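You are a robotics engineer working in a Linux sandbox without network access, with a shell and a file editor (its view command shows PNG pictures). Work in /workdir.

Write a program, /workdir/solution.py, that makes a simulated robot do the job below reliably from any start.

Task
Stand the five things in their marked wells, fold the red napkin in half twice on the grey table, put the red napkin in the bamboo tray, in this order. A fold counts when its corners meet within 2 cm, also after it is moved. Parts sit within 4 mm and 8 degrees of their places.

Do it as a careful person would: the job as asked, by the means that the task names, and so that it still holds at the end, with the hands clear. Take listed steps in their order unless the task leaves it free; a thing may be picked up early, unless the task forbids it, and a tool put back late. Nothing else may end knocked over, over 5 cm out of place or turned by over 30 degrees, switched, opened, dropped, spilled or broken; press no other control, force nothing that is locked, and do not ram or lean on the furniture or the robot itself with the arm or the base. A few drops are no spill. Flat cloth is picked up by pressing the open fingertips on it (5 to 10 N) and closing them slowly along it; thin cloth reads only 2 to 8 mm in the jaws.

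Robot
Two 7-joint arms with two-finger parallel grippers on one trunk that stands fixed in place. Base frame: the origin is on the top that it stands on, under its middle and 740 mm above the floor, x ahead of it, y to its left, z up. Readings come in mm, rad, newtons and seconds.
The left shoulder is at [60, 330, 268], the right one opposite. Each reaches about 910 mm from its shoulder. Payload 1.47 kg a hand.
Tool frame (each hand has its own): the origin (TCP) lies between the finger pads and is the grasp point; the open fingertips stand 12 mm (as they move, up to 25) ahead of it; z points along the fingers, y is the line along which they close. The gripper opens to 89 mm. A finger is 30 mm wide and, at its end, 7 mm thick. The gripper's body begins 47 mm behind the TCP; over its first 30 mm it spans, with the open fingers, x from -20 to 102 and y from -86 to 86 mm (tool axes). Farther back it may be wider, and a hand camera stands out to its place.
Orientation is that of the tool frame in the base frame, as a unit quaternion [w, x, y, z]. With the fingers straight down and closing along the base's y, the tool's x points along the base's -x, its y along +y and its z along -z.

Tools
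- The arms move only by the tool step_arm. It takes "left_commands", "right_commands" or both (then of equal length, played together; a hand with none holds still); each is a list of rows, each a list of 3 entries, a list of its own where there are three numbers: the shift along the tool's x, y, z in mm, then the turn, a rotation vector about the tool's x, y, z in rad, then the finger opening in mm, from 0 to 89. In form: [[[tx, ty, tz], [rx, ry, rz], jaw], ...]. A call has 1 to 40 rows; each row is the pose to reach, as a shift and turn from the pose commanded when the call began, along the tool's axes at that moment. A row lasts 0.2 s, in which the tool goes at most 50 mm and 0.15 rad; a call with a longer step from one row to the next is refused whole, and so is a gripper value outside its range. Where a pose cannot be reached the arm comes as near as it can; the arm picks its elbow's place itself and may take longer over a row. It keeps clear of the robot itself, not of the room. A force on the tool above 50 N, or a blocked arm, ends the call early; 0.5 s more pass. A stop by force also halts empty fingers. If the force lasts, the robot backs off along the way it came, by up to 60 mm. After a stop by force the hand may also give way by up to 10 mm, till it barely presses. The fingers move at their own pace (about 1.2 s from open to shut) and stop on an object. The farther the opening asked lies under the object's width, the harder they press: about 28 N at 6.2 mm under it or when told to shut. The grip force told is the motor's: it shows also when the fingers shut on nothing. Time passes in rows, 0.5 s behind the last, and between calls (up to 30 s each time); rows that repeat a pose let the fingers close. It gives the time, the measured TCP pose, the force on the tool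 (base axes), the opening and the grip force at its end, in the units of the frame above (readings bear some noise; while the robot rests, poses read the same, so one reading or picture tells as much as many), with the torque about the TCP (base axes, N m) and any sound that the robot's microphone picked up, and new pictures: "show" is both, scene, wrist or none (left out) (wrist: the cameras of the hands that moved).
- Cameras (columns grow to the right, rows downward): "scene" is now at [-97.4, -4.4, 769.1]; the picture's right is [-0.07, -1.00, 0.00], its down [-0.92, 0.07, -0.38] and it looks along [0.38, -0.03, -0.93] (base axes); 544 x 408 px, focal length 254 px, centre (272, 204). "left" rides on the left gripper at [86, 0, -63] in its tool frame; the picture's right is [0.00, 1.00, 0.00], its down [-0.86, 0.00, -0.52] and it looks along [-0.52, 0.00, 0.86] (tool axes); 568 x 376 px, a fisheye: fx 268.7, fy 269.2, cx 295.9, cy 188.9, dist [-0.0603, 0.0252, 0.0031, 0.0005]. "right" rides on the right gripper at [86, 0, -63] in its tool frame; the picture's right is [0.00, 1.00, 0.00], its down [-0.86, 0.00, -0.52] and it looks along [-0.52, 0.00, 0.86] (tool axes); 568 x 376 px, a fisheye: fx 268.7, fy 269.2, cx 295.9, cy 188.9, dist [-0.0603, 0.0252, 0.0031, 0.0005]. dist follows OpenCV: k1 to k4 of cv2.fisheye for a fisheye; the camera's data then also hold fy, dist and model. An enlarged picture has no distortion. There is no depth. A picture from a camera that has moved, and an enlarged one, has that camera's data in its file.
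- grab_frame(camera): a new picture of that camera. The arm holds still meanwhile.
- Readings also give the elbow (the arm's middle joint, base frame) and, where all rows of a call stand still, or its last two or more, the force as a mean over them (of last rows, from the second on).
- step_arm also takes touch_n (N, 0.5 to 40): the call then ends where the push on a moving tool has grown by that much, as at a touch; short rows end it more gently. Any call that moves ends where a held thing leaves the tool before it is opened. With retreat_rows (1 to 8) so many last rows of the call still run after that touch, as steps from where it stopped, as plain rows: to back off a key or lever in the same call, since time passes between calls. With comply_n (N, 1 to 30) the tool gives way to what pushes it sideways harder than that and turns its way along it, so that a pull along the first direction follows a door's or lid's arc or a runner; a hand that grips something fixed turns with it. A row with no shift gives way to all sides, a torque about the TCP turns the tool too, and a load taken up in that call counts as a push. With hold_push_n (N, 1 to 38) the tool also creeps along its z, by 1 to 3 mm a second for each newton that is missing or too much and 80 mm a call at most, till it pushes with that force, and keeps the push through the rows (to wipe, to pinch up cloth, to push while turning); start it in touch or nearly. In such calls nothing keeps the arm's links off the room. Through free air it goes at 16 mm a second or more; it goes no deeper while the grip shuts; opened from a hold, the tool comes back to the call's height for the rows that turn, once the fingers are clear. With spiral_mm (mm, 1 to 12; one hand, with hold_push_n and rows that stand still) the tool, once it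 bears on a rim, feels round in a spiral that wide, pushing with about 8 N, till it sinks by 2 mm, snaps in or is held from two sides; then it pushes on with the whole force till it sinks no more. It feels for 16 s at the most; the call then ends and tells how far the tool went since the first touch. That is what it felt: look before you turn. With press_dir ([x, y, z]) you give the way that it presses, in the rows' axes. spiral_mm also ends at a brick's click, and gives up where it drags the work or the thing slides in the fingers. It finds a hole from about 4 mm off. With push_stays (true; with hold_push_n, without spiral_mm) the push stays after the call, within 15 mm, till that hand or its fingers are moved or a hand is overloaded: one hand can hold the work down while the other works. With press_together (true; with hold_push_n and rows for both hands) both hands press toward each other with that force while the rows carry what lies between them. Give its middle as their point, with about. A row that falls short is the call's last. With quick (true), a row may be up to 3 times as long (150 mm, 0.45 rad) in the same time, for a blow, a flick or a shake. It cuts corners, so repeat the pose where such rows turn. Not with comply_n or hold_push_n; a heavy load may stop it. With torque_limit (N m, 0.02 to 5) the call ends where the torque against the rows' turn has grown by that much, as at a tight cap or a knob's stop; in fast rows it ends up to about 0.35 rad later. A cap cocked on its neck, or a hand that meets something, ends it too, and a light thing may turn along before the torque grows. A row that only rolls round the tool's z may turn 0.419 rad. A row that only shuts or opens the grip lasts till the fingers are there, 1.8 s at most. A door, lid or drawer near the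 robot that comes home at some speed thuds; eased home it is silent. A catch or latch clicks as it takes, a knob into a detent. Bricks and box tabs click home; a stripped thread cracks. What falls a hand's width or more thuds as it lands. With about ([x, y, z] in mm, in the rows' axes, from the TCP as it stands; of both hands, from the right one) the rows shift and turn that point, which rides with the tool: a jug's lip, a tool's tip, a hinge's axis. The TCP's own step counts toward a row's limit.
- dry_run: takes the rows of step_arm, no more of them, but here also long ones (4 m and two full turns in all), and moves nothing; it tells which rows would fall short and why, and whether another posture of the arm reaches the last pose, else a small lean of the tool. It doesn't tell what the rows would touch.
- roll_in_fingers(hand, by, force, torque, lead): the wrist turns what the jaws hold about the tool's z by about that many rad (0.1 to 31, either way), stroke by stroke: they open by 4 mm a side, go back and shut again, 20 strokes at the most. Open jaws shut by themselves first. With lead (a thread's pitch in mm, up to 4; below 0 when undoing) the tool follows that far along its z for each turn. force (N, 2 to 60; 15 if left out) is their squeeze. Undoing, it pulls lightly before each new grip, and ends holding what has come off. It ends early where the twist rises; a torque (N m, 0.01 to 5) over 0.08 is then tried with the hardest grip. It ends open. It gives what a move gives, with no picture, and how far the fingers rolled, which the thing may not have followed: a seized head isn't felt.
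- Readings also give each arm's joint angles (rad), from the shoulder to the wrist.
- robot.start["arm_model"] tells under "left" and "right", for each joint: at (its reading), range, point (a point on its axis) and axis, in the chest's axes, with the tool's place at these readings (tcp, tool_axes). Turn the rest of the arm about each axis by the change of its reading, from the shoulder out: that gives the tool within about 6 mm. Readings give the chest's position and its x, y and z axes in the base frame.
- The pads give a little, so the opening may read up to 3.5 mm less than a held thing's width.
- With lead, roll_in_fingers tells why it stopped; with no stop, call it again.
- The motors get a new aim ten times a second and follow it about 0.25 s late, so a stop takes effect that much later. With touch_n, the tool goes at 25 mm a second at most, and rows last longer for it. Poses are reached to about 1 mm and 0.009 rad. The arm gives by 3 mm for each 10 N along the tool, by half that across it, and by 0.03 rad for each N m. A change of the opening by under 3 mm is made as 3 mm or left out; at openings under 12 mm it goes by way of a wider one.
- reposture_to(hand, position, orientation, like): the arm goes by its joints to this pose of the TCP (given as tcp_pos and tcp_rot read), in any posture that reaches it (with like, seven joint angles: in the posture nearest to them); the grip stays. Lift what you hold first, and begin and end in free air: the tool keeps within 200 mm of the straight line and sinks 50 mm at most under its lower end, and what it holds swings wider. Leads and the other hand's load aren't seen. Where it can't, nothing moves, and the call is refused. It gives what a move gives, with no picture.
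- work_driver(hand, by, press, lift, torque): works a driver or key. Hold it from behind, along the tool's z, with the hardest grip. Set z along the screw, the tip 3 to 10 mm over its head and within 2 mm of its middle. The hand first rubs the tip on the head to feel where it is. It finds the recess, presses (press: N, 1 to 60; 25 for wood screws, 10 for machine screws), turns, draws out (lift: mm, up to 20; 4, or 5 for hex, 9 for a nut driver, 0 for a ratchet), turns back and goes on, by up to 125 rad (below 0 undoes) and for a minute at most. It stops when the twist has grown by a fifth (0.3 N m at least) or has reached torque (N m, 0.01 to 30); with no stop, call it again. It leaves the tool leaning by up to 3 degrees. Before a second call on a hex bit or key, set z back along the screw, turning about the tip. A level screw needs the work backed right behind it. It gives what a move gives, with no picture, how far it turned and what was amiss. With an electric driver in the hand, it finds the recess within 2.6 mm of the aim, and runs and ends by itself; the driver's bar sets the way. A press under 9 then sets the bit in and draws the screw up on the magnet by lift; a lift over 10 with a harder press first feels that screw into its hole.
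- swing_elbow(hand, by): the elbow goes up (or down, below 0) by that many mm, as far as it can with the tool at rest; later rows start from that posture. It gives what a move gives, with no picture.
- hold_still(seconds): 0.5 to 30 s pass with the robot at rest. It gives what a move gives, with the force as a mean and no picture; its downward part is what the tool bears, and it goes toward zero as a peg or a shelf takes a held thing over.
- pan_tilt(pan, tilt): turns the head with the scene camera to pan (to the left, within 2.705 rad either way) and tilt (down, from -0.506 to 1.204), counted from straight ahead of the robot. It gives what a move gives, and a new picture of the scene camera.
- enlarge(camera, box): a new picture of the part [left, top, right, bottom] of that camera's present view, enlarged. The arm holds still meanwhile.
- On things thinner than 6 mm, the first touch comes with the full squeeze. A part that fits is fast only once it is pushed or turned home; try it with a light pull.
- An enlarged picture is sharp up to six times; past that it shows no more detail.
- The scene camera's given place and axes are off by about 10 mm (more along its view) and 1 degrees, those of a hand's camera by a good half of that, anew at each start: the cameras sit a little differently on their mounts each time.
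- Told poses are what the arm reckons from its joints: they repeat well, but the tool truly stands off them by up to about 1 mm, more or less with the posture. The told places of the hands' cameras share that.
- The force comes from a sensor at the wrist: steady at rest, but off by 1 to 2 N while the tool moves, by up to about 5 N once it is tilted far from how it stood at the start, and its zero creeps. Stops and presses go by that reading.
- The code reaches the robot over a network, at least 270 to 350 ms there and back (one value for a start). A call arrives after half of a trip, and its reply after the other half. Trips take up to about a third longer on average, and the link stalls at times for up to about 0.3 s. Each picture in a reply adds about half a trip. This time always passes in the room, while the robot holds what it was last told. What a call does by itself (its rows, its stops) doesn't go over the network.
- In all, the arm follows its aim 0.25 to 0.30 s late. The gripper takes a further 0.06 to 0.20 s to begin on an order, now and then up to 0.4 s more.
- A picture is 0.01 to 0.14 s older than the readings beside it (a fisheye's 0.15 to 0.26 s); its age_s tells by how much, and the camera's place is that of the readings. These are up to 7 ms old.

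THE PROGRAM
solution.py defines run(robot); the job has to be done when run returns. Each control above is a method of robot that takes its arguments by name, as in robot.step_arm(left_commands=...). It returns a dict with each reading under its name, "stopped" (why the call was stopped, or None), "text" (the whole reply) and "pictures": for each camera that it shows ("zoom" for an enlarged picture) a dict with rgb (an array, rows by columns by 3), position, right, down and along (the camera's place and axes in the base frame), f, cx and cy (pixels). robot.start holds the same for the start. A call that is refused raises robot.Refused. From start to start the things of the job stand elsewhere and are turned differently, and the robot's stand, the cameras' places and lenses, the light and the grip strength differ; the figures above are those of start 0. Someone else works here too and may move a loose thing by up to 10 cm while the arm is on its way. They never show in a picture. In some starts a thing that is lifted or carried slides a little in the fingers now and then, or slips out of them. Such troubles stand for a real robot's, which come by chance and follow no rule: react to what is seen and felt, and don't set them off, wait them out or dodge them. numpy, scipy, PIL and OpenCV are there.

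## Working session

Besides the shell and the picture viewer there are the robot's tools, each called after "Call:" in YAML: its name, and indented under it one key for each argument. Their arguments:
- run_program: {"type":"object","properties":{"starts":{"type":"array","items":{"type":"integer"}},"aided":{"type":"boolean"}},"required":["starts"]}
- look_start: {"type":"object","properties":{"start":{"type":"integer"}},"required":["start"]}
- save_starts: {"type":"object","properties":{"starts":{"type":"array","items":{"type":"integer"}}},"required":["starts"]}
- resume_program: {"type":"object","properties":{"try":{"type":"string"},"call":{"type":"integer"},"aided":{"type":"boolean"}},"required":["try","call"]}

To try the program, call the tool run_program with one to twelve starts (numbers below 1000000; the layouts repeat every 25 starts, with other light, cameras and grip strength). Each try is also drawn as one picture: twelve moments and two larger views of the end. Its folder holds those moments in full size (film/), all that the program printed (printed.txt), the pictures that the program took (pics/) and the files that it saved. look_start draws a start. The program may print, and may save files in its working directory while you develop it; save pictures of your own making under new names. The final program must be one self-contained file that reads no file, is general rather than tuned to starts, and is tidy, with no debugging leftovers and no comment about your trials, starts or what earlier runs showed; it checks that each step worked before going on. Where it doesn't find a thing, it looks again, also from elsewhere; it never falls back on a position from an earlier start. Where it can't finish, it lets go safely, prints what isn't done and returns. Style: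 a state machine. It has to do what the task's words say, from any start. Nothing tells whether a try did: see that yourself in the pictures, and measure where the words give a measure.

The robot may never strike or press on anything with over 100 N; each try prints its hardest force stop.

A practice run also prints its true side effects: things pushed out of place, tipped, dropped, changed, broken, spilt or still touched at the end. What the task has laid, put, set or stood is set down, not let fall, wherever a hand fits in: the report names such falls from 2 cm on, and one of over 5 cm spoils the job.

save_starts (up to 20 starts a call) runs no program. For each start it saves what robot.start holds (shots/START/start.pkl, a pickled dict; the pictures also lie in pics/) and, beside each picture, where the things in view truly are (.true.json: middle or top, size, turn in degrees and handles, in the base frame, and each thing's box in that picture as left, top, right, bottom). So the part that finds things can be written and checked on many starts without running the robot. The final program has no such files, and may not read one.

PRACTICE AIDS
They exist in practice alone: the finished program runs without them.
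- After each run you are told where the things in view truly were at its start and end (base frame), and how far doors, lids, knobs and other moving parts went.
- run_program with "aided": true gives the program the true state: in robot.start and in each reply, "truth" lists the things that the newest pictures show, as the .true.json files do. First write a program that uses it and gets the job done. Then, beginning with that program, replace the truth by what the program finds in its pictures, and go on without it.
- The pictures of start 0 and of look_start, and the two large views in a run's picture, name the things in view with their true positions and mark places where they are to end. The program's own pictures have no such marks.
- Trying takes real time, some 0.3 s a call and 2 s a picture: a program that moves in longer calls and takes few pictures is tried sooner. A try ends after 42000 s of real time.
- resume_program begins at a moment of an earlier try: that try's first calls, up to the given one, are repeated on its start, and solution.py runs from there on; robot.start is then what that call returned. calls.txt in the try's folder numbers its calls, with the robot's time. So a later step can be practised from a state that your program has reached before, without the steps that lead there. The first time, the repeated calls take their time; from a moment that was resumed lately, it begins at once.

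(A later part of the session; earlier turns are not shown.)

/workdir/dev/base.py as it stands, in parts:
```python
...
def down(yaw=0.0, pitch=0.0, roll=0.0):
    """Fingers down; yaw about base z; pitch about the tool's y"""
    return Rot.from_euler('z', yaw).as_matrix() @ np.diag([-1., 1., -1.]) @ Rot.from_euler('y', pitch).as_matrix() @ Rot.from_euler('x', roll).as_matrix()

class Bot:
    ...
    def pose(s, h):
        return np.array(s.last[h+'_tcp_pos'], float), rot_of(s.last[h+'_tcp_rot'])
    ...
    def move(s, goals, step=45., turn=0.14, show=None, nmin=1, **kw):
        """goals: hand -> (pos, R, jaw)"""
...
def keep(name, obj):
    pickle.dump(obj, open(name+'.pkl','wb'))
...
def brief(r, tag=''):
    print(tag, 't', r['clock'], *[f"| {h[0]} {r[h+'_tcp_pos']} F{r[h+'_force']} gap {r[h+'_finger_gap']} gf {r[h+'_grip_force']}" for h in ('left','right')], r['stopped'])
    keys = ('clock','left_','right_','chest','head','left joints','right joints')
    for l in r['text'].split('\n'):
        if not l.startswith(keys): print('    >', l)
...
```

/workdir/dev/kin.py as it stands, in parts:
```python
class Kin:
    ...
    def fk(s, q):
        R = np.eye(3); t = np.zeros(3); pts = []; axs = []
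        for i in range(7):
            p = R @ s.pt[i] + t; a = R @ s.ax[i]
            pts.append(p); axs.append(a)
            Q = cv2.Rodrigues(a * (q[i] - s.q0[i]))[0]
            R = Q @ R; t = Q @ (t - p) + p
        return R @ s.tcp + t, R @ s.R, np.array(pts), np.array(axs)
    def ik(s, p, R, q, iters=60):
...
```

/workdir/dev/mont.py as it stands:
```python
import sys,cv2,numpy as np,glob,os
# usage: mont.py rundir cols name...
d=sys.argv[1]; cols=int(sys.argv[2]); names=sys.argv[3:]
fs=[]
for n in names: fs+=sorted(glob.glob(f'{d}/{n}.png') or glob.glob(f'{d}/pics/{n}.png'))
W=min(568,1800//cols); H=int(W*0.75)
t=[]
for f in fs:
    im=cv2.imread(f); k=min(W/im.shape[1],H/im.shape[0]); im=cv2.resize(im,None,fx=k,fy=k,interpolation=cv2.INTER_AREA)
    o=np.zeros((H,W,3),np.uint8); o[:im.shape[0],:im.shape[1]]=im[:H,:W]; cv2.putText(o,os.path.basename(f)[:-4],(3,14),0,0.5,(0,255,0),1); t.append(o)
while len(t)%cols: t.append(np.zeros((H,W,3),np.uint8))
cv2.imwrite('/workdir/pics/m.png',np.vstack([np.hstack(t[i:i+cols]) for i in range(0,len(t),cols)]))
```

View /workdir/pics/m.png

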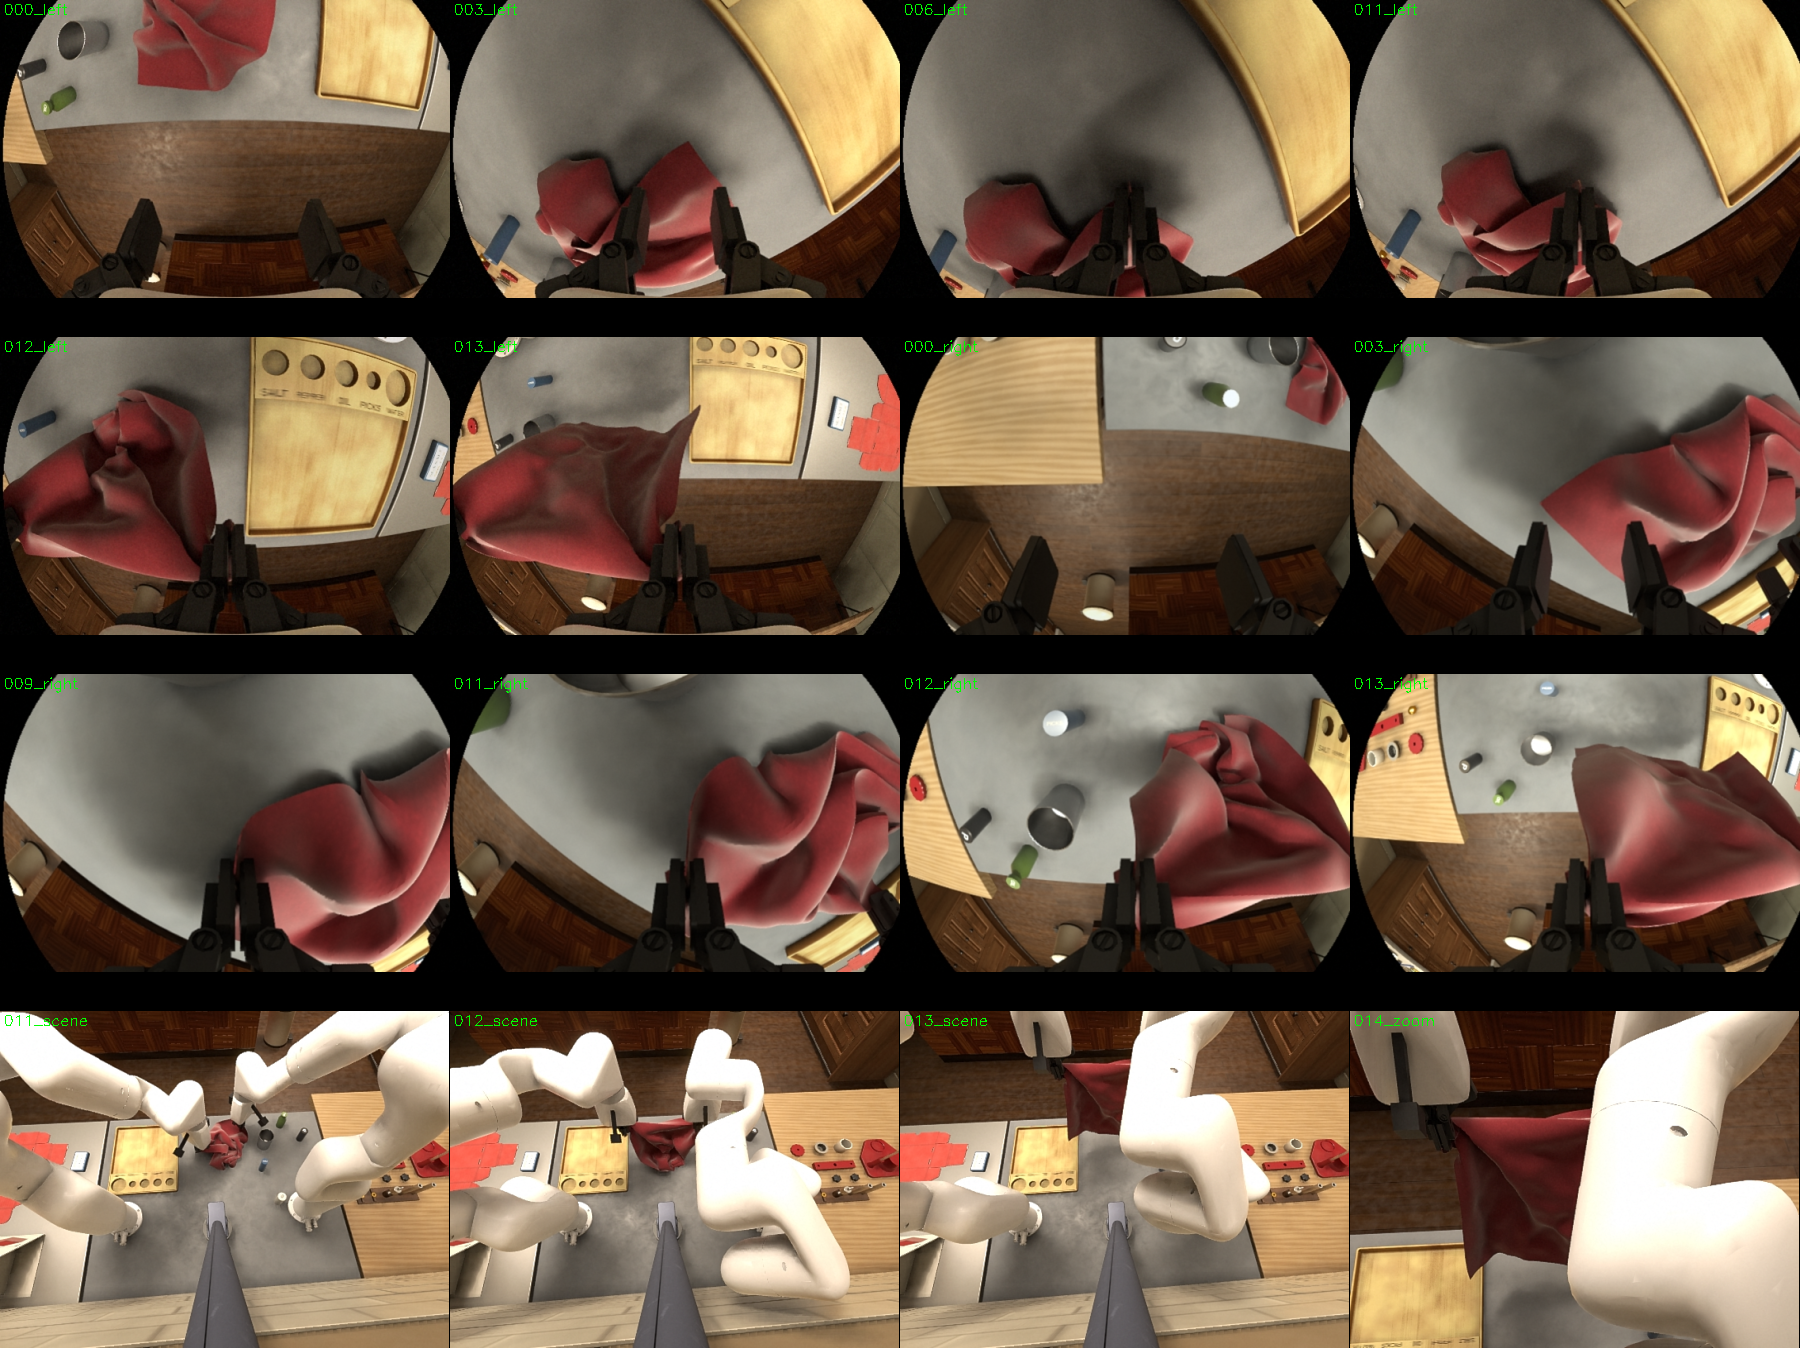

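```bash
cd /workdir; pip list 2>/dev/null | head -30; ls -la --time-style=full-iso runs/004_start0 | head; cat >> dev/kin.py <<'E'
    def nice(s, p, R, side):
        """posture with the elbow up"""
        best = None
        w = p - R[:, 2] * 247
        a = np.arctan2(w[1] - s.pt[0][1], w[0] - s.pt[0][0])
        sg = s.ax[0][2]
        for q7 in (-2.4, -1.2, 0, 1.2, 2.4):
            q, ok = s.ik(p, R, [a * sg, 0, 0, 2.0, 0, 1.1, q7])
            if ok:
                c = abs(q[2]) + 0.3 * abs(q[4]) + 0.1 * abs(q[6])
                if best is None or c < best[0]: best = (c, q)
        return None if best is None else best[1]
def quat(R):
    x, y, z, w = Rot.from_matrix(R).as_quat(); return [w, x, y, z]
E
cat > dev/t2.py <<'E'
exec(open('dev/base.py').read()); exec(open('dev/kin.py').read())
np.set_printoptions(precision=2, suppress=True, linewidth=150)
d=pickle.load(open('shots/0/start.pkl','rb'))
K={h:Kin(d['arm_model'][h], np.array([0,0,268.2])) for h in ('left','right')}
pi=np.pi
for h,p,R in [('left',[400,600,300],down(.7)),('left',[400,560,300],down(-.3)),('right',[340,-400,280],down(-pi/2,.54)),('right',[404,-310,297],down(pi,0)),('right',[400,-300,280],down(0,0.54)),
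  ('right',[230,220,170],down(-pi/2,.54)),('right',[330,200,170],down(0,.3)),('right',[220,200,170],down(-pi,.3)),('right',[190,414,60],down(-pi/2,.54)),('right',[190,414,60],down(-pi/2,.3)),('right',[190,125,60],down(-pi/2,.54)),
  ('right',[89,-233,50],down(1.2,.54)),('right',[89,-233,50],down(0.5,.54)),('right',[89,-233,50],down(0.5,.8)),('right',[180,-304,50],down(0.9,.54)),('right',[180,-304,50],down(0.4,.54)),('right',[300,-304,50],down(pi,.54)),('right',[300,-304,50],down(2,.54))]:
    q=K[h].nice(np.array(p,float),R,h)
    print(h,p,q, None if q is None else K[h].fk(q)[2][[3,4]].ravel())
E
python3 dev/t2.py
```

```text
total 1156
drwxr-xr-x 4 agent agent    4096 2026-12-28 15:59:34.635489273 +0000 .
drwxr-xr-x 5 agent agent    4096 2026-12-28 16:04:31.195475954 +0000 ..
-rw-r--r-- 1 agent agent     115 1970-01-01 00:00:00.000000000 +0000 calls.txt
drwxr-xr-x 2 agent agent    4096 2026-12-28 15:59:34.627489273 +0000 film
-rw-r--r-- 1 agent agent 1148626 1970-01-01 00:00:00.000000000 +0000 film.png
drwxr-xr-x 2 agent agent    4096 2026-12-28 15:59:21.884119039 +0000 pics
-rw-r--r-- 1 agent agent    6151 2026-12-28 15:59:21.899489845 +0000 printed.txt
-rw-r--r-- 1 agent agent    2886 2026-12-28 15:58:42.044947556 +0000 solution.py
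left [400, 600, 300] None None
left [400, 560, 300] [-0.6  -0.23  0.    2.08  0.    1.3   2.25] [ 46.5  320.84 565.47 337.   517.41 546.77]
right [340, -400, 280] [-0.6  -0.44 -0.01  2.35  0.43  1.57 -2.25] [  -5.   -285.84  555.38  281.03 -485.66  516.35]
right [404, -310, 297] [ 0.06 -0.46  0.    2.28  0.    1.32  0.06] [ -22.25 -334.47  554.31  328.11 -314.34  543.79]
right [400, -300, 280] None None
right [230, 220, 170] [ 1.29  0.17 -0.01  2.2   0.57  0.29 -0.8 ] [  89.18 -232.26  547.92  175.26   47.85  354.54]
right [330, 200, 170] [ 0.99  0.61  0.02  1.36  0.25  1.35 -2.21] [ 174.79 -153.58  478.79  359.55  138.96  419.19]
right [220, 200, 170] [ 1.38  0.29 -0.    1.87 -0.36  0.95  1.59] [  85.7  -197.18  533.43  148.32  123.99  406.17]
right [190, 414, 60] [ 1.31  0.9   0.11  1.42  0.09  0.29 -0.3 ] [122.94 -75.89 410.03 167.46 224.81 234.35]
right [190, 414, 60] [ 1.36  1.01  0.04  1.09  0.03  0.75 -0.21] [115.55 -59.59 379.74 174.05 269.99 273.8 ]
right [190, 125, 60] [ 0.57  0.29  0.54  2.61 -0.54 -0.22  0.03] [ 152.57 -238.97  536.14  192.46  -67.04  232.62]
right [89, -233, 50] [ 1.38 -0.45 -0.17  3.05 -0.06  1.08 -3.05] [  53.26 -411.6   554.46  117.61 -177.72  300.63]
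right [89, -233, 50] [ 0.92 -0.53 -0.05  3.11  0.19  1.08 -2.89] [  -0.66 -413.87  547.36  153.75 -218.94  299.52]
right [89, -233, 50] [ 0.84 -0.15 -0.04  2.92  0.23  1.16 -3.02] [  66.45 -325.6   565.83  202.81 -181.74  276.04]
right [180, -304, 50] [ 0.49 -0.41  0.04  3.03 -0.2   1.04  2.91] [  -1.56 -360.16  557.94  205.93 -243.81  299.71]
right [180, -304, 50] [ 0.17 -0.36  0.14  2.98 -0.    1.05  3.04] [   6.17 -331.85  561.02  234.1  -272.81  300.58]
right [300, -304, 50] None None
right [300, -304, 50] [ 0.42 -0.33  0.03  3.01 -0.91  0.69  2.38] [  18.37 -346.69  562.54  218.86 -253.31  289.86]
```

```bash
cd /workdir; cat > dev/e3.py <<'E'
import time
def run(robot):
    b = Bot(robot); pi = np.pi; t0=time.time()
    ch = np.array(robot.start['chest position'])
    K = {h: Kin(robot.start['arm_model'][h], ch) for h in ('left','right')}
    pics = {}
    def rep(h, p, R):
        q = K[h].nice(np.array(p, float), R, h)
        try:
            b.last = robot.reposture_to(hand=h, position=list(p), orientation=quat(R), like=q.tolist())
            print('want', q.round(2), 'got', b.last[h+'_joint angles'], round(time.time()-t0)); brief(b.last)
        except robot.Refused as e: print('refused', e)
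    def shot(tag, cam, box=None):
        r = robot.enlarge(camera=cam, box=box) if box else robot.grab_frame(camera=cam)
        p = r['pictures']['zoom' if box else cam]; p['tcp'] = b.pose('right'); p['truth'] = r.get('truth'); pics[tag] = p
    rep('left', [400,560,300], down(-.3))
    rep('right', [340,-400,280], down(-pi/2,.54))
    shot('scene','scene'); shot('scenez','scene',[110,110,290,245])
    shot('over','right')
    r = b.move({'right':([230,230,170], down(-pi/2,.54), None)}); brief(r); print(r['right_joint angles'])
    shot('t1','right'); shot('t1z','right',[110,10,480,280])
    r = b.move({'right':([260,200,170], down(-pi+.3,.4), None)}); brief(r); print(r['right_joint angles'])
    shot('t2','right'); shot('t2z','right',[110,10,480,280])
    r = b.move({'right':([330,200,170], down(-.2,.3), None)}); brief(r); print(r['right_joint angles'])
    shot('t3','right'); shot('t3z','right',[110,10,480,280])
    r = b.move({'right':([200,270,130], down(-pi/2,.54), None)}); brief(r); print(r['right_joint angles'])
    shot('t4','right'); shot('t4z','right',[110,10,480,280])
    p0,R0 = b.pose('right')
    for y in (315,365,415):
      for yaw in (-pi/2,):
        for jaw in (40,70):
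          R=down(yaw,.54); v=Rot.from_matrix(R0.T@R).as_rotvec().tolist()
          print(y,yaw,jaw,robot.dry_run(right_commands=[[(R0.T@(np.array([190,y,z])-p0)).tolist(),v,jaw] for z in (130,90,55)])['text'])
    print(time.time()-t0)
    keep('pics', pics)
E
cat dev/base.py dev/kin.py dev/e3.py > solution.py
```

```text
(no output)
```

Call:
run_program:
  starts: [3,7,10,15]
  aided: true

```text
start 3: the program ran to its end; ended at 38 s after 23 calls; force stops 0; side effects: none; picture: runs/006_start3/film.png
truly, at the start (base frame, mm): salt shaker middle [305.0, -242.0, 32.0], turned -105.0 degrees; pepper shaker middle [420.0, -136.0, 32.0], turned -98.0 degrees; oil cruet middle [434.0, -238.0, 38.0], turned -70.0 degrees; toothpick case middle [164.0, -179.0, 36.0], turned 111.0 degrees; water cup middle [248.0, -344.0, 36.0], turned -140.0 degrees; red napkin middle [308.0, -49.0, 18.0], its own corners [[294.0, -97.0, 1.0], [199.0, -58.0, 10.0], [226.0, 35.0, 1.0], [438.0, -57.0, 1.0]], 32% lying open; grey table top [154.0, 35.0, 0.0], turned -90.0 degrees; taste tray top [341.0, 320.0, 5.0], turned 90.0 degrees; hand grip middle [285.0, -510.0, 6.0], turned 90.0 degrees; bamboo tray middle [301.0, 320.0, 10.0], turned 90.0 degrees; cap nut middle [195.0, -505.0, 9.0], turned -90.0 degrees; seed catcher middle [285.0, -605.0, 10.0], turned 90.0 degrees; crossbar middle [205.0, -635.0, 9.0], turned 90.0 degrees
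truly, at the end (base frame, mm): salt shaker middle [305.0, -242.0, 32.0], turned -105.0 degrees; pepper shaker middle [420.0, -136.0, 32.0], turned -98.0 degrees; oil cruet middle [434.0, -238.0, 38.0], turned -70.0 degrees; toothpick case middle [164.0, -179.0, 36.0], turned 111.0 degrees; water cup middle [248.0, -344.0, 36.0], turned -140.0 degrees; red napkin middle [308.0, -49.0, 18.0], its own corners [[294.0, -97.0, 1.0], [199.0, -58.0, 10.0], [226.0, 35.0, 1.0], [438.0, -57.0, 1.0]], 32% lying open; grey table top [154.0, 35.0, 0.0], turned -90.0 degrees; taste tray top [341.0, 320.0, 5.0], turned 90.0 degrees; bamboo tray middle [301.0, 320.0, 10.0], turned 90.0 degrees; sea salt tin middle [301.0, 575.0, 9.0], turned 176.0 degrees; red mailer left inner wall middle [345.0, 674.0, 2.0], turned to 0.0 degrees (shut 90.0, open 0.0); red mailer left wall top middle [345.0, 707.0, 2.0], turned to 0.0 degrees (shut 90.0, open 0.0); red mailer left outer wall middle [345.0, 741.0, 2.0], turned to -0.0 degrees (shut 90.0, open 0.0); red mailer left front ear middle [426.0, 752.0, 2.0], turned to -0.0 degrees (shut 90.0, open 0.0); red mailer left back ear middle [263.0, 752.0, 2.0], turned to 0.0 degrees (shut 90.0, open 0.0); red mailer left lid wing middle [180.0, 761.0, 2.0], turned to 0.0 degrees (shut 90.0, open 0.0)
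truly, parts that move: red mailer left inner wall turns from 90 (shut) to 0 (open) degrees: 0 at the start, 0 to 0 on the way, 0 at the end; red mailer left wall top turns from 90 (shut) to 0 (open) degrees: 0 at the start, 0 to 0 on the way, 0 at the end; red mailer left outer wall turns from 90 (shut) to 0 (open) degrees: -0 at the start, -0 to -0 on the way, -0 at the end; red mailer left front ear turns from 90 (shut) to 0 (open) degrees: -0 at the start, -0 to -0 on the way, -0 at the end; red mailer front wall turns from 90 (shut) to 0 (open) degrees: 0 at the start, 0 to 0 on the way, 0 at the end; red mailer back wall turns from 90 (shut) to 0 (open) degrees: -0 at the start, -0 to -0 on the way, -0 at the end; red mailer left back ear turns from 90 (shut) to 0 (open) degrees: 0 at the start, 0 to 0 on the way, 0 at the end; red mailer left lid wing turns from 90 (shut) to 0 (open) degrees: 0 at the start, 0 to 0 on the way, 0 at the end
ed; the commanded pose is now the measured one
 t 17.5 | l [399.9, 560.3, 299.9] F[0.0, -0.1, -0.2] gap 88.8 gf 0.1 | r [287.2, -101.7, 226.3] F[-0.9, 0.3, -0.8] gap 88.8 gf 0.0 stopped in row 9 (right hand): the arm was blocked; the commanded pose is now the measured one
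    > the right upper arm leant on something, up to 19 N
    > stops so far: 1
    > stopped in row 9 (right hand): the arm was blocked; the commanded pose is now the measured one
[-0.23, -0.916, 0.592, 2.73, 1.028, 1.316, -1.709]
 t 23.0 | l [399.9, 560.3, 300.0] F[-0.1, 0.0, -0.2] gap 88.8 gf 0.1 | r [259.2, 200.2, 172.2] F[1.0, -0.2, -1.8] gap 88.8 gf 0.2 None
    > the right upper arm leant on something, up to 12 N
    > stops so far: 1
[0.524, 0.367, 0.873, 1.951, -0.833, 0.904, 1.553]
 t 28.9 | l [400.0, 560.0, 300.0] F[0.0, 0.2, -0.3] gap 88.8 gf 0.1 | r [329.4, 199.6, 169.9] F[-1.5, -0.1, 1.0] gap 88.8 gf 0.2 None
    > stops so far: 1
[0.192, 1.07, 1.358, 1.401, -0.731, 1.436, -1.468]
 t 33.7 | l [400.0, 560.0, 300.0] F[0.1, 0.1, -0.4] gap 88.8 gf 0.0 | r [201.6, 270.7, 129.0] F[-0.4, 0.1, -1.2] gap 88.8 gf 0.0 None
    > stops so far: 1
[0.38, 0.63, 0.949, 2.023, -0.972, 0.325, 0.396]
315 -1.5707963267948966 40 right hand would fall short: row 1, 2, 3 (row 1: the arm would meet the other arm; short by 30.0 mm and 0.0 rad; no clear posture reaches the last pose from here)
315 -1.5707963267948966 70 right hand would fall short: row 1, 2, 3 (row 1: the arm would meet the other arm; short by 30.0 mm and 0.0 rad; no clear posture reaches the last pose from here)
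365 -1.5707963267948966 40 right hand would fall short: row 1, 2, 3 (row 1: the arm would meet the other arm; short by 74.0 mm and 0.0 rad; no clear posture reaches the last pose from here)
365 -1.5707963267948966 70 right hand would fall short: row 1, 2, 3 (row 1: the arm would meet the other arm; short by 74.0 mm and 0.0 rad; no clear posture reaches the last pose from here)
415 -1.5707963267948966 40 right hand would fall short: row 1, 2, 3 (row 1: the arm would meet the other arm; short by 121.0 mm and 0.0 rad; no clear posture reaches the last pose from here; it does with the tool turned by [0.367, 0.314, 0.192] rad about the base axes)
415 -1.5707963267948966 70 right hand would fall short: row 1, 2, 3 (row 1: the arm would meet the other arm; short by 121.0 mm and 0.0 rad; no clear posture reaches the last pose from here; it does with the tool turned by [0.367, 0.314, 0.192] rad about the base axes)
193.26908826828003

start 7: the program ran to its end; ended at 33 s after 23 calls; force stops 0; side effects: none; picture: runs/006_start7/film.png
truly, at the start (base frame, mm): salt shaker middle [355.0, -298.0, 32.0], turned 17.0 degrees; pepper shaker middle [384.0, -381.0, 32.0], turned 168.0 degrees; oil cruet middle [393.0, -236.0, 38.0], turned 55.0 degrees; toothpick case middle [455.0, -361.0, 36.0], turned 88.0 degrees; water cup middle [139.0, -132.0, 36.0], turned 132.0 degrees; red napkin middle [291.0, -56.0, 18.0], its own corners [[255.0, -86.0, 1.0], [198.0, 1.0, 20.0], [290.0, 53.0, 1.0], [357.0, -121.0, 1.0]], 31% lying open; grey table top [153.0, -15.0, 0.0], turned -90.0 degrees; taste tray top [341.0, 270.0, 5.0], turned 90.0 degrees; hand grip middle [285.0, -560.0, 6.0], turned 90.0 degrees; cap nut middle [195.0, -555.0, 9.0],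 turned -90.0 degrees
truly, at the end (base frame, mm): salt shaker middle [355.0, -298.0, 32.0], turned 17.0 degrees; pepper shaker middle [384.0, -381.0, 32.0], turned 168.0 degrees; oil cruet middle [393.0, -236.0, 38.0], turned 55.0 degrees; toothpick case middle [455.0, -361.0, 36.0], turned 88.0 degrees; water cup middle [139.0, -132.0, 36.0], turned 132.0 degrees; red napkin middle [291.0, -56.0, 18.0], its own corners [[255.0, -86.0, 1.0], [198.0, 1.0, 20.0], [290.0, 53.0, 1.0], [357.0, -121.0, 1.0]], 31% lying open; grey table top [153.0, -15.0, 0.0], turned -90.0 degrees; taste tray top [341.0, 270.0, 5.0], turned 90.0 degrees; bamboo tray middle [301.0, 270.0, 10.0], turned 90.0 degrees; sea salt tin middle [301.0, 525.0, 9.0], turned 176.0 degrees; red mailer left inner wall middle [345.0, 624.0, 2.0], turned to 0.0 degrees (shut 90.0, open 0.0); red mailer left wall top middle [345.0, 657.0, 2.0], turned to 0.0 degrees (shut 90.0, open 0.0); red mailer left outer wall middle [345.0, 691.0, 2.0], turned to -0.0 degrees (shut 90.0, open 0.0); red mailer left front ear middle [426.0, 702.0, 2.0], turned to -0.0 degrees (shut 90.0, open 0.0); red mailer left back ear middle [263.0, 702.0, 2.0], turned to 0.0 degrees (shut 90.0, open 0.0); red mailer front wall middle [427.0, 810.0, 2.0], turned to 0.0 degrees (shut 90.0, open 0.0)
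truly, parts that move: red mailer left back ear turns from 90 (shut) to 0 (open) degrees: 0 at the start, 0 to 0 on the way, 0 at the end; red mailer front wall turns from 90 (shut) to 0 (open) degrees: 0 at the start, 0 to 0 on the way, 0 at the end; red mailer left lid wing turns from 90 (shut) to 0 (open) degrees: 0 at the start, 0 to 0 on the way, 0 at the end; red mailer back wall turns from 90 (shut) to 0 (open) degrees: -0 at the start, -0 to -0 on the way, -0 at the end; red mailer left inner wall turns from 90 (shut) to 0 (open) degrees: 0 at the start, 0 to 0 on the way, 0 at the end; red mailer left wall top turns from 90 (shut) to 0 (open) degrees: 0 at the start, 0 to 0 on the way, 0 at the end; red mailer left outer wall turns from 90 (shut) to 0 (open) degrees: -0 at the start, -0 to -0 on the way, -0 at the end; red mailer left front ear turns from 90 (shut) to 0 (open) degrees: -0 at the start, -0 to -0 on the way, -0 at the end
, 2.246] 26
 t 6.2 | l [400.1, 560.0, 299.7] F[0.2, -0.3, 0.0] gap 88.8 gf 0.1 | r [355.1, -296.5, 336.2] F[0.1, -0.1, -0.1] gap 88.8 gf 0.0 None
want [-0.6  -0.44 -0.01  2.35  0.43  1.57 -2.26] got [-0.578, -0.44, -0.028, 2.347, 0.424, 1.566, -2.25] 42
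 t 9.4 | l [400.3, 559.8, 299.7] F[0.2, -0.2, -0.1] gap 88.8 gf 0.0 | r [340.1, -399.9, 279.3] F[-0.3, 0.2, 0.5] gap 88.8 gf 0.0 None
 t 15.1 | l [400.2, 560.0, 299.7] F[0.2, -0.4, 0.1] gap 88.8 gf 0.0 | r [232.7, 229.8, 168.4] F[0.1, 0.0, 0.1] gap 88.8 gf 0.0 None
    > the right upper arm leant on something, up to 34 N
[-0.668, -0.787, 1.712, 2.068, 1.447, 0.88, -1.253]
 t 19.8 | l [400.2, 559.9, 299.7] F[0.1, -0.2, 0.0] gap 88.8 gf 0.1 | r [260.0, 199.6, 170.3] F[-0.8, 0.0, 0.2] gap 88.8 gf 0.0 None
[-0.67, -0.75, 1.801, 1.979, 0.572, 0.771, 0.625]
 t 25.4 | l [400.2, 559.9, 299.7] F[0.2, -0.3, 0.1] gap 88.8 gf 0.0 | r [330.0, 200.6, 169.7] F[-0.1, 0.3, 0.0] gap 88.8 gf 0.0 None
[-1.752, -0.63, 2.594, 1.412, 0.592, 1.368, -2.22]
 t 29.5 | l [400.2, 559.9, 299.7] F[0.2, -0.3, 0.0] gap 88.8 gf 0.0 | r [200.2, 270.4, 130.0] F[0.1, 0.1, 0.2] gap 88.8 gf 0.1 None
[-1.185, -0.457, 2.506, 2.012, 1.072, 0.375, -1.061]
315 -1.5707963267948966 40 right hand would fall short: row 1, 2, 3 (row 1: the arm would meet the other arm; short by 34.0 mm and 0.0 rad; no clear posture reaches the last pose from here)
315 -1.5707963267948966 70 right hand would fall short: row 1, 2, 3 (row 1: the arm would meet the other arm; short by 34.0 mm and 0.0 rad; no clear posture reaches the last pose from here)
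365 -1.5707963267948966 40 right hand would fall short: row 1, 2, 3 (row 1: the arm would meet the other arm; short by 80.0 mm and 0.0 rad; no clear posture reaches the last pose from here)
365 -1.5707963267948966 70 right hand would fall short: row 1, 2, 3 (row 1: the arm would meet the other arm; short by 80.0 mm and 0.0 rad; no clear posture reaches the last pose from here)
415 -1.5707963267948966 40 right hand would fall short: row 1, 2, 3 (row 1: the arm would meet the other arm; short by 128.0 mm and 0.0 rad; no clear posture reaches the last pose from here; it does with the tool turned by [0.367, 0.314, 0.192] rad about the base axes)
415 -1.5707963267948966 70 right hand would fall short: row 1, 2, 3 (row 1: the arm would meet the other arm; short by 128.0 mm and 0.0 rad; no clear posture reaches the last pose from here; it does with the tool turned by [0.367, 0.314, 0.192] rad about the base axes)
166.17001390457153

start 10: the program ran to its end; ended at 36 s after 23 calls; force stops 0; side effects: none; picture: runs/006_start10/film.png
truly, at the start (base frame, mm): salt shaker middle [304.0, -366.0, 32.0], turned -12.0 degrees; pepper shaker middle [410.0, -281.0, 32.0], turned -41.0 degrees; oil cruet middle [424.0, -378.0, 38.0], turned 56.0 degrees; toothpick case middle [142.0, -229.0, 36.0], turned -60.0 degrees; water cup middle [306.0, -287.0, 36.0], turned 63.0 degrees; red napkin middle [272.0, -54.0, 18.0], its own corners [[254.0, -73.0, 1.0], [199.0, -15.0, 1.0], [258.0, 69.0, 1.0], [338.0, -150.0, 1.0]], 31% lying open; grey table top [154.0, -15.0, 0.0], turned -90.0 degrees; taste tray top [340.0, 270.0, 5.0], turned 90.0 degrees; hand grip middle [286.0, -560.0, 6.0], turned 90.0 degrees; seed catcher middle [285.0, -655.0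, 10.0], turned 90.0 degrees; cap nut middle [196.0, -555.0, 9.0], turned -90.0 degrees; bamboo tray middle [300.0, 270.0, 10.0], turned 90.0 degrees; juice cup middle [286.0, -745.0, 20.0], turned 90.0 degrees; crossbar middle [206.0, -685.0, 9.0], turned 90.0 degrees
truly, at the end (base frame, mm): salt shaker middle [304.0, -366.0, 32.0], turned -12.0 degrees; pepper shaker middle [410.0, -281.0, 32.0], turned -41.0 degrees; oil cruet middle [424.0, -378.0, 38.0], turned 56.0 degrees; toothpick case middle [142.0, -229.0, 36.0], turned -60.0 degrees; water cup middle [306.0, -287.0, 36.0], turned 63.0 degrees; red napkin middle [272.0, -54.0, 18.0], its own corners [[254.0, -73.0, 1.0], [199.0, -15.0, 1.0], [258.0, 69.0, 1.0], [338.0, -150.0, 1.0]], 31% lying open; grey table top [154.0, -15.0, 0.0], turned -90.0 degrees; taste tray top [340.0, 270.0, 5.0], turned 90.0 degrees; bamboo tray middle [300.0, 270.0, 10.0], turned 90.0 degrees; sea salt tin middle [301.0, 525.0, 9.0], turned 176.0 degrees; red mailer left inner wall middle [344.0, 624.0, 2.0], turned to 0.0 degrees (shut 90.0, open 0.0); red mailer left wall top middle [344.0, 657.0, 2.0], turned to 0.0 degrees (shut 90.0, open 0.0); red mailer left outer wall middle [344.0, 691.0, 2.0], turned to -0.0 degrees (shut 90.0, open 0.0); red mailer left front ear middle [426.0, 702.0, 2.0], turned to -0.0 degrees (shut 90.0, open 0.0); red mailer left back ear middle [263.0, 702.0, 2.0], turned to 0.0 degrees (shut 90.0, open 0.0); red mailer front wall middle [427.0, 810.0, 2.0], turned to 0.0 degrees (shut 90.0, open 0.0)
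truly, parts that move: red mailer left inner wall turns from 90 (shut) to 0 (open) degrees: 0 at the start, 0 to 0 on the way, 0 at the end; red mailer left wall top turns from 90 (shut) to 0 (open) degrees: 0 at the start, 0 to 0 on the way, 0 at the end; red mailer left outer wall turns from 90 (shut) to 0 (open) degrees: -0 at the start, -0 to -0 on the way, -0 at the end; red mailer left front ear turns from 90 (shut) to 0 (open) degrees: -0 at the start, -0 to -0 on the way, -0 at the end; red mailer front wall turns from 90 (shut) to 0 (open) degrees: 0 at the start, 0 to 0 on the way, 0 at the end; red mailer left back ear turns from 90 (shut) to 0 (open) degrees: 0 at the start, 0 to 0 on the way, 0 at the end
426, 1.562, -2.25] 55
 t 12.9 | l [400.3, 560.1, 300.2] F[0.0, -0.4, -0.1] gap 88.8 gf 0.1 | r [340.0, -400.1, 279.7] F[0.2, 0.0, 0.0] gap 88.8 gf 0.1 None
STOP stopped in row 9 (right hand): the arm was blocked; the commanded pose is now the measured one
 t 17.1 | l [400.3, 560.1, 300.2] F[0.0, -0.3, 0.0] gap 88.8 gf 0.1 | r [286.9, -101.7, 226.2] F[0.0, -0.1, 0.4] gap 88.8 gf 0.1 stopped in row 9 (right hand): the arm was blocked; the commanded pose is now the measured one
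    > the right upper arm leant on something, up to 16 N
    > stops so far: 1
    > stopped in row 9 (right hand): the arm was blocked; the commanded pose is now the measured one
[-0.229, -0.916, 0.592, 2.73, 1.028, 1.316, -1.714]
 t 22.4 | l [400.2, 560.2, 300.2] F[-0.3, -0.3, -0.1] gap 88.8 gf 0.0 | r [260.5, 200.2, 171.7] F[0.2, 0.2, -0.2] gap 88.8 gf 0.0 None
    > stops so far: 1
[0.517, 0.375, 0.881, 1.946, -0.836, 0.911, 1.557]
 t 28.4 | l [400.2, 560.2, 300.2] F[-0.2, -0.4, -0.2] gap 88.8 gf 0.1 | r [329.8, 200.0, 169.7] F[0.1, -0.1, -0.5] gap 88.8 gf 0.1 None
    > stops so far: 1
[0.192, 1.056, 1.344, 1.408, -0.717, 1.421, -1.477]
 t 32.7 | l [400.3, 560.1, 300.2] F[-0.1, 0.1, -0.1] gap 88.8 gf 0.1 | r [200.9, 268.8, 129.4] F[-0.3, -0.1, -0.4] gap 88.8 gf 0.0 None
    > stops so far: 1
[0.375, 0.628, 0.955, 2.028, -0.948, 0.325, 0.375]
315 -1.5707963267948966 40 right hand would fall short: row 1, 2, 3 (row 1: the arm would meet the other arm; short by 30.0 mm and 0.0 rad; no clear posture reaches the last pose from here)
315 -1.5707963267948966 70 right hand would fall short: row 1, 2, 3 (row 1: the arm would meet the other arm; short by 30.0 mm and 0.0 rad; no clear posture reaches the last pose from here)
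365 -1.5707963267948966 40 right hand would fall short: row 1, 2, 3 (row 1: the arm would meet the other arm; short by 70.0 mm and 0.0 rad; no clear posture reaches the last pose from here)
365 -1.5707963267948966 70 right hand would fall short: row 1, 2, 3 (row 1: the arm would meet the other arm; short by 70.0 mm and 0.0 rad; no clear posture reaches the last pose from here)
415 -1.5707963267948966 40 right hand would fall short: row 1, 2, 3 (row 1: the arm would meet the other arm; short by 118.0 mm and 0.0 rad; no clear posture reaches the last pose from here)
415 -1.5707963267948966 70 right hand would fall short: row 1, 2, 3 (row 1: the arm would meet the other arm; short by 118.0 mm and 0.0 rad; no clear posture reaches the last pose from here)
181.48767042160034

start 15: the program ran to its end; ended at 34 s after 23 calls; force stops 0; side effects: none; picture: runs/006_start15/film.png
truly, at the start (base frame, mm): salt shaker middle [447.0, -479.0, 32.0], turned 35.0 degrees; pepper shaker middle [285.0, -352.0, 32.0], turned -36.0 degrees; oil cruet middle [382.0, -396.0, 38.0], turned -89.0 degrees; toothpick case middle [430.0, -337.0, 36.0], turned 3.0 degrees; water cup middle [150.0, -222.0, 36.0], turned -63.0 degrees; red napkin middle [281.0, -102.0, 20.0], its own corners [[247.0, -151.0, 1.0], [180.0, -69.0, 16.0], [289.0, 33.0, 1.0], [349.0, -169.0, 1.0]], 31% lying open; grey table top [153.0, -65.0, 0.0], turned -90.0 degrees; taste tray top [341.0, 220.0, 5.0], turned 90.0 degrees; hand grip middle [285.0, -610.0, 6.0], turned 90.0 degrees; cap nut middle [195.0, -605.0, 9.0], turned -90.0 degrees; seed catcher middle [285.0, -705.0, 10.0], turned 90.0 degrees; bamboo tray middle [301.0, 220.0, 10.0], turned 90.0 degrees; crossbar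 middle [205.0, -735.0, 9.0], turned 90.0 degrees; juice cup middle [285.0, -795.0, 20.0], turned 90.0 degrees; washer middle [85.0, -601.0, 17.0], turned 90.0 degrees; press spindle middle [85.0, -700.0, 49.0], turned 90.0 degrees
truly, at the end (base frame, mm): salt shaker middle [447.0, -479.0, 32.0], turned 35.0 degrees; pepper shaker middle [285.0, -352.0, 32.0], turned -36.0 degrees; oil cruet middle [382.0, -396.0, 38.0], turned -89.0 degrees; toothpick case middle [430.0, -337.0, 36.0], turned 3.0 degrees; water cup middle [150.0, -222.0, 36.0], turned -63.0 degrees; red napkin middle [281.0, -102.0, 20.0], its own corners [[247.0, -151.0, 1.0], [180.0, -69.0, 16.0], [289.0, 33.0, 1.0], [349.0, -169.0, 1.0]], 31% lying open; grey table top [153.0, -65.0, 0.0], turned -90.0 degrees; taste tray top [341.0, 220.0, 5.0], turned 90.0 degrees; bamboo tray middle [301.0, 220.0, 10.0], turned 90.0 degrees; sea salt tin middle [301.0, 475.0, 9.0], turned 176.0 degrees; red mailer left inner wall middle [345.0, 574.0, 2.0], turned to 0.0 degrees (shut 90.0, open 0.0); red mailer left wall top middle [345.0, 607.0, 2.0], turned to 0.0 degrees (shut 90.0, open 0.0); red mailer left front ear middle [426.0, 652.0, 2.0], turned to -0.0 degrees (shut 90.0, open 0.0); red mailer left outer wall middle [345.0, 641.0, 2.0], turned to -0.0 degrees (shut 90.0, open 0.0); red mailer left back ear middle [263.0, 652.0, 2.0], turned to 0.0 degrees (shut 90.0, open 0.0); red mailer front wall middle [427.0, 760.0, 2.0], turned to 0.0 degrees (shut 90.0, open 0.0)
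truly, parts that move: red mailer left inner wall turns from 90 (shut) to 0 (open) degrees: 0 at the start, 0 to 0 on the way, 0 at the end; red mailer left wall top turns from 90 (shut) to 0 (open) degrees: 0 at the start, 0 to 0 on the way, 0 at the end; red mailer left front ear turns from 90 (shut) to 0 (open) degrees: -0 at the start, -0 to -0 on the way, -0 at the end; red mailer left outer wall turns from 90 (shut) to 0 (open) degrees: -0 at the start, -0 to -0 on the way, -0 at the end; red mailer front wall turns from 90 (shut) to 0 (open) degrees: 0 at the start, 0 to 0 on the way, 0 at the end; red mailer left back ear turns from 90 (shut) to 0 (open) degrees: 0 at the start, 0 to 0 on the way, 0 at the end
 -0.4, -0.3] gap 88.9 gf 0.0 | r [339.7, -400.0, 279.9] F[-0.2, -0.3, 0.0] gap 88.9 gf 0.1 None
STOP stopped in row 10 (right hand): the arm was blocked; the commanded pose is now the measured one
 t 16.5 | l [400.0, 560.1, 299.8] F[-0.1, -0.3, -0.1] gap 88.9 gf 0.0 | r [285.4, -82.7, 222.0] F[-0.4, -0.4, 0.1] gap 88.9 gf 0.0 stopped in row 10 (right hand): the arm was blocked; the commanded pose is now the measured one
    > the right upper arm leant on something, up to 28 N
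    > stops so far: 1
    > stopped in row 10 (right hand): the arm was blocked; the commanded pose is now the measured one
[-0.213, -0.902, 0.649, 2.721, 1.079, 1.281, -1.681]
 t 21.7 | l [400.1, 559.9, 299.8] F[-0.3, -0.4, -0.4] gap 88.9 gf 0.1 | r [260.2, 200.4, 171.7] F[0.4, 0.9, 0.5] gap 88.9 gf 0.0 None
    > the right upper arm leant on something, up to 7 N
    > stops so far: 1
[0.618, 0.333, 0.759, 1.955, -0.778, 0.873, 1.522]
 t 27.5 | l [400.1, 559.9, 299.8] F[-0.3, -0.5, -0.3] gap 88.9 gf 0.0 | r [329.5, 199.9, 169.7] F[-0.2, -0.6, 0.0] gap 88.9 gf 0.0 None
    > stops so far: 1
[0.209, 0.988, 1.262, 1.419, -0.628, 1.379, -1.515]
 t 31.4 | l [400.2, 559.9, 299.8] F[-0.3, -0.4, -0.3] gap 88.9 gf 0.1 | r [200.1, 270.2, 130.2] F[-0.3, 0.3, 0.7] gap 88.9 gf 0.2 None
    > stops so far: 1
[0.511, 0.529, 0.799, 2.056, -0.709, 0.241, 0.223]
315 -1.5707963267948966 40 right hand would fall short: row 1, 2, 3 (row 1: the arm would meet the other arm; short by 35.0 mm and 0.0 rad; no clear posture reaches the last pose from here)
315 -1.5707963267948966 70 right hand would fall short: row 1, 2, 3 (row 1: the arm would meet the other arm; short by 35.0 mm and 0.0 rad; no clear posture reaches the last pose from here)
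365 -1.5707963267948966 40 right hand would fall short: row 1, 2, 3 (row 1: the arm would meet the other arm; short by 80.0 mm and 0.0 rad; no clear posture reaches the last pose from here)
365 -1.5707963267948966 70 right hand would fall short: row 1, 2, 3 (row 1: the arm would meet the other arm; short by 80.0 mm and 0.0 rad; no clear posture reaches the last pose from here)
415 -1.5707963267948966 40 right hand would fall short: row 1, 2, 3 (row 1: the arm would meet the other arm; short by 129.0 mm and 0.0 rad; no clear posture reaches the last pose from here)
415 -1.5707963267948966 70 right hand would fall short: row 1, 2, 3 (row 1: the arm would meet the other arm; short by 129.0 mm and 0.0 rad; no clear posture reaches the last pose from here)
180.28653621673584
```

```bash
cd /workdir; ls -la --time-style=full-iso runs/*/solution.py runs/*/printed.txt runs/*/film.png | tail -24; cat $(ls -d runs/* | tail -1)/printed.txt
```

```text
-rw-r--r-- 1 agent agent 1148626 1970-01-01 00:00:00.000000000 +0000 runs/004_start0/film.png
-rw-r--r-- 1 agent agent    6151 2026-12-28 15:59:21.899489845 +0000 runs/004_start0/printed.txt
-rw-r--r-- 1 agent agent    2886 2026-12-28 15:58:42.044947556 +0000 runs/004_start0/solution.py
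-rw-r--r-- 1 agent agent 1196774 1970-01-01 00:00:00.000000000 +0000 runs/005_start0/film.png
-rw-r--r-- 1 agent agent    3340 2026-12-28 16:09:37.843462183 +0000 runs/005_start0/printed.txt
-rw-r--r-- 1 agent agent    3849 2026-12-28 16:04:31.203096560 +0000 runs/005_start0/solution.py
-rw-r--r-- 1 agent agent 1135217 1970-01-01 00:00:00.000000000 +0000 runs/006_start10/film.png
-rw-r--r-- 1 agent agent    2832 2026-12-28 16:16:56.808799755 +0000 runs/006_start10/printed.txt
-rw-r--r-- 1 agent agent    6324 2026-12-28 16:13:54.319845127 +0000 runs/006_start10/solution.py
-rw-r--r-- 1 agent agent 1205935 1970-01-01 00:00:00.000000000 +0000 runs/006_start15/film.png
-rw-r--r-- 1 agent agent    2894 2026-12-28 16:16:59.111442366 +0000 runs/006_start15/printed.txt
-rw-r--r-- 1 agent agent    6324 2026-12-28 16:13:57.774582453 +0000 runs/006_start15/solution.py
-rw-r--r-- 1 agent agent 1195089 1970-01-01 00:00:00.000000000 +0000 runs/006_start3/film.png
-rw-r--r-- 1 agent agent    3042 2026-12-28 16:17:06.121682630 +0000 runs/006_start3/printed.txt
-rw-r--r-- 1 agent agent    6324 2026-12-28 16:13:51.734319861 +0000 runs/006_start3/solution.py
-rw-r--r-- 1 agent agent 1172685 1970-01-01 00:00:00.000000000 +0000 runs/006_start7/film.png
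-rw-r--r-- 1 agent agent    2595 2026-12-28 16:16:41.641971528 +0000 runs/006_start7/printed.txt
-rw-r--r-- 1 agent agent    6324 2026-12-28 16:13:54.441505743 +0000 runs/006_start7/solution.py
want [-0.6  -0.23  0.    2.08  0.    1.3   2.25] got [-0.627, -0.232, 0.03, 2.077, 0.003, 1.297, 2.246] 26
 t 6.2 | l [400.1, 560.0, 299.7] F[0.2, -0.3, 0.0] gap 88.8 gf 0.1 | r [355.1, -296.5, 336.2] F[0.1, -0.1, -0.1] gap 88.8 gf 0.0 None
want [-0.6  -0.44 -0.01  2.35  0.43  1.57 -2.26] got [-0.578, -0.44, -0.028, 2.347, 0.424, 1.566, -2.25] 42
 t 9.4 | l [400.3, 559.8, 299.7] F[0.2, -0.2, -0.1] gap 88.8 gf 0.0 | r [340.1, -399.9, 279.3] F[-0.3, 0.2, 0.5] gap 88.8 gf 0.0 None
 t 15.1 | l [400.2, 560.0, 299.7] F[0.2, -0.4, 0.1] gap 88.8 gf 0.0 | r [232.7, 229.8, 168.4] F[0.1, 0.0, 0.1] gap 88.8 gf 0.0 None
    > the right upper arm leant on something, up to 34 N
[-0.668, -0.787, 1.712, 2.068, 1.447, 0.88, -1.253]
 t 19.8 | l [400.2, 559.9, 299.7] F[0.1, -0.2, 0.0] gap 88.8 gf 0.1 | r [260.0, 199.6, 170.3] F[-0.8, 0.0, 0.2] gap 88.8 gf 0.0 None
[-0.67, -0.75, 1.801, 1.979, 0.572, 0.771, 0.625]
 t 25.4 | l [400.2, 559.9, 299.7] F[0.2, -0.3, 0.1] gap 88.8 gf 0.0 | r [330.0, 200.6, 169.7] F[-0.1, 0.3, 0.0] gap 88.8 gf 0.0 None
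[-1.752, -0.63, 2.594, 1.412, 0.592, 1.368, -2.22]
 t 29.5 | l [400.2, 559.9, 299.7] F[0.2, -0.3, 0.0] gap 88.8 gf 0.0 | r [200.2, 270.4, 130.0] F[0.1, 0.1, 0.2] gap 88.8 gf 0.1 None
[-1.185, -0.457, 2.506, 2.012, 1.072, 0.375, -1.061]
315 -1.5707963267948966 40 right hand would fall short: row 1, 2, 3 (row 1: the arm would meet the other arm; short by 34.0 mm and 0.0 rad; no clear posture reaches the last pose from here)
315 -1.5707963267948966 70 right hand would fall short: row 1, 2, 3 (row 1: the arm would meet the other arm; short by 34.0 mm and 0.0 rad; no clear posture reaches the last pose from here)
365 -1.5707963267948966 40 right hand would fall short: row 1, 2, 3 (row 1: the arm would meet the other arm; short by 80.0 mm and 0.0 rad; no clear posture reaches the last pose from here)
365 -1.5707963267948966 70 right hand would fall short: row 1, 2, 3 (row 1: the arm would meet the other arm; short by 80.0 mm and 0.0 rad; no clear posture reaches the last pose from here)
415 -1.5707963267948966 40 right hand would fall short: row 1, 2, 3 (row 1: the arm would meet the other arm; short by 128.0 mm and 0.0 rad; no clear posture reaches the last pose from here; it does with the tool turned by [0.367, 0.314, 0.192] rad about the base axes)
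415 -1.5707963267948966 70 right hand would fall short: row 1, 2, 3 (row 1: the arm would meet the other arm; short by 128.0 mm and 0.0 rad; no clear posture reaches the last pose from here; it does with the tool turned by [0.367, 0.314, 0.192] rad about the base axes)
166.17001390457153
```

```bash
cd /workdir; ls runs/006_start7 runs/006_start7/pics | grep -v json | tr '\n' ' '; python3 dev/mont.py runs/006_start7 4 '00[1-9]*' '01*'
```

```text
runs/006_start7: calls.txt film film.png pics pics.pkl printed.txt solution.py  runs/006_start7/pics: 000_left.png 000_right.png 000_scene.png 004_scene.png 005_zoom.png 006_right.png 009_right.png 010_zoom.png 012_right.png 013_zoom.png 016_right.png 018_zoom.png 020_right.png 021_zoom.png 
```

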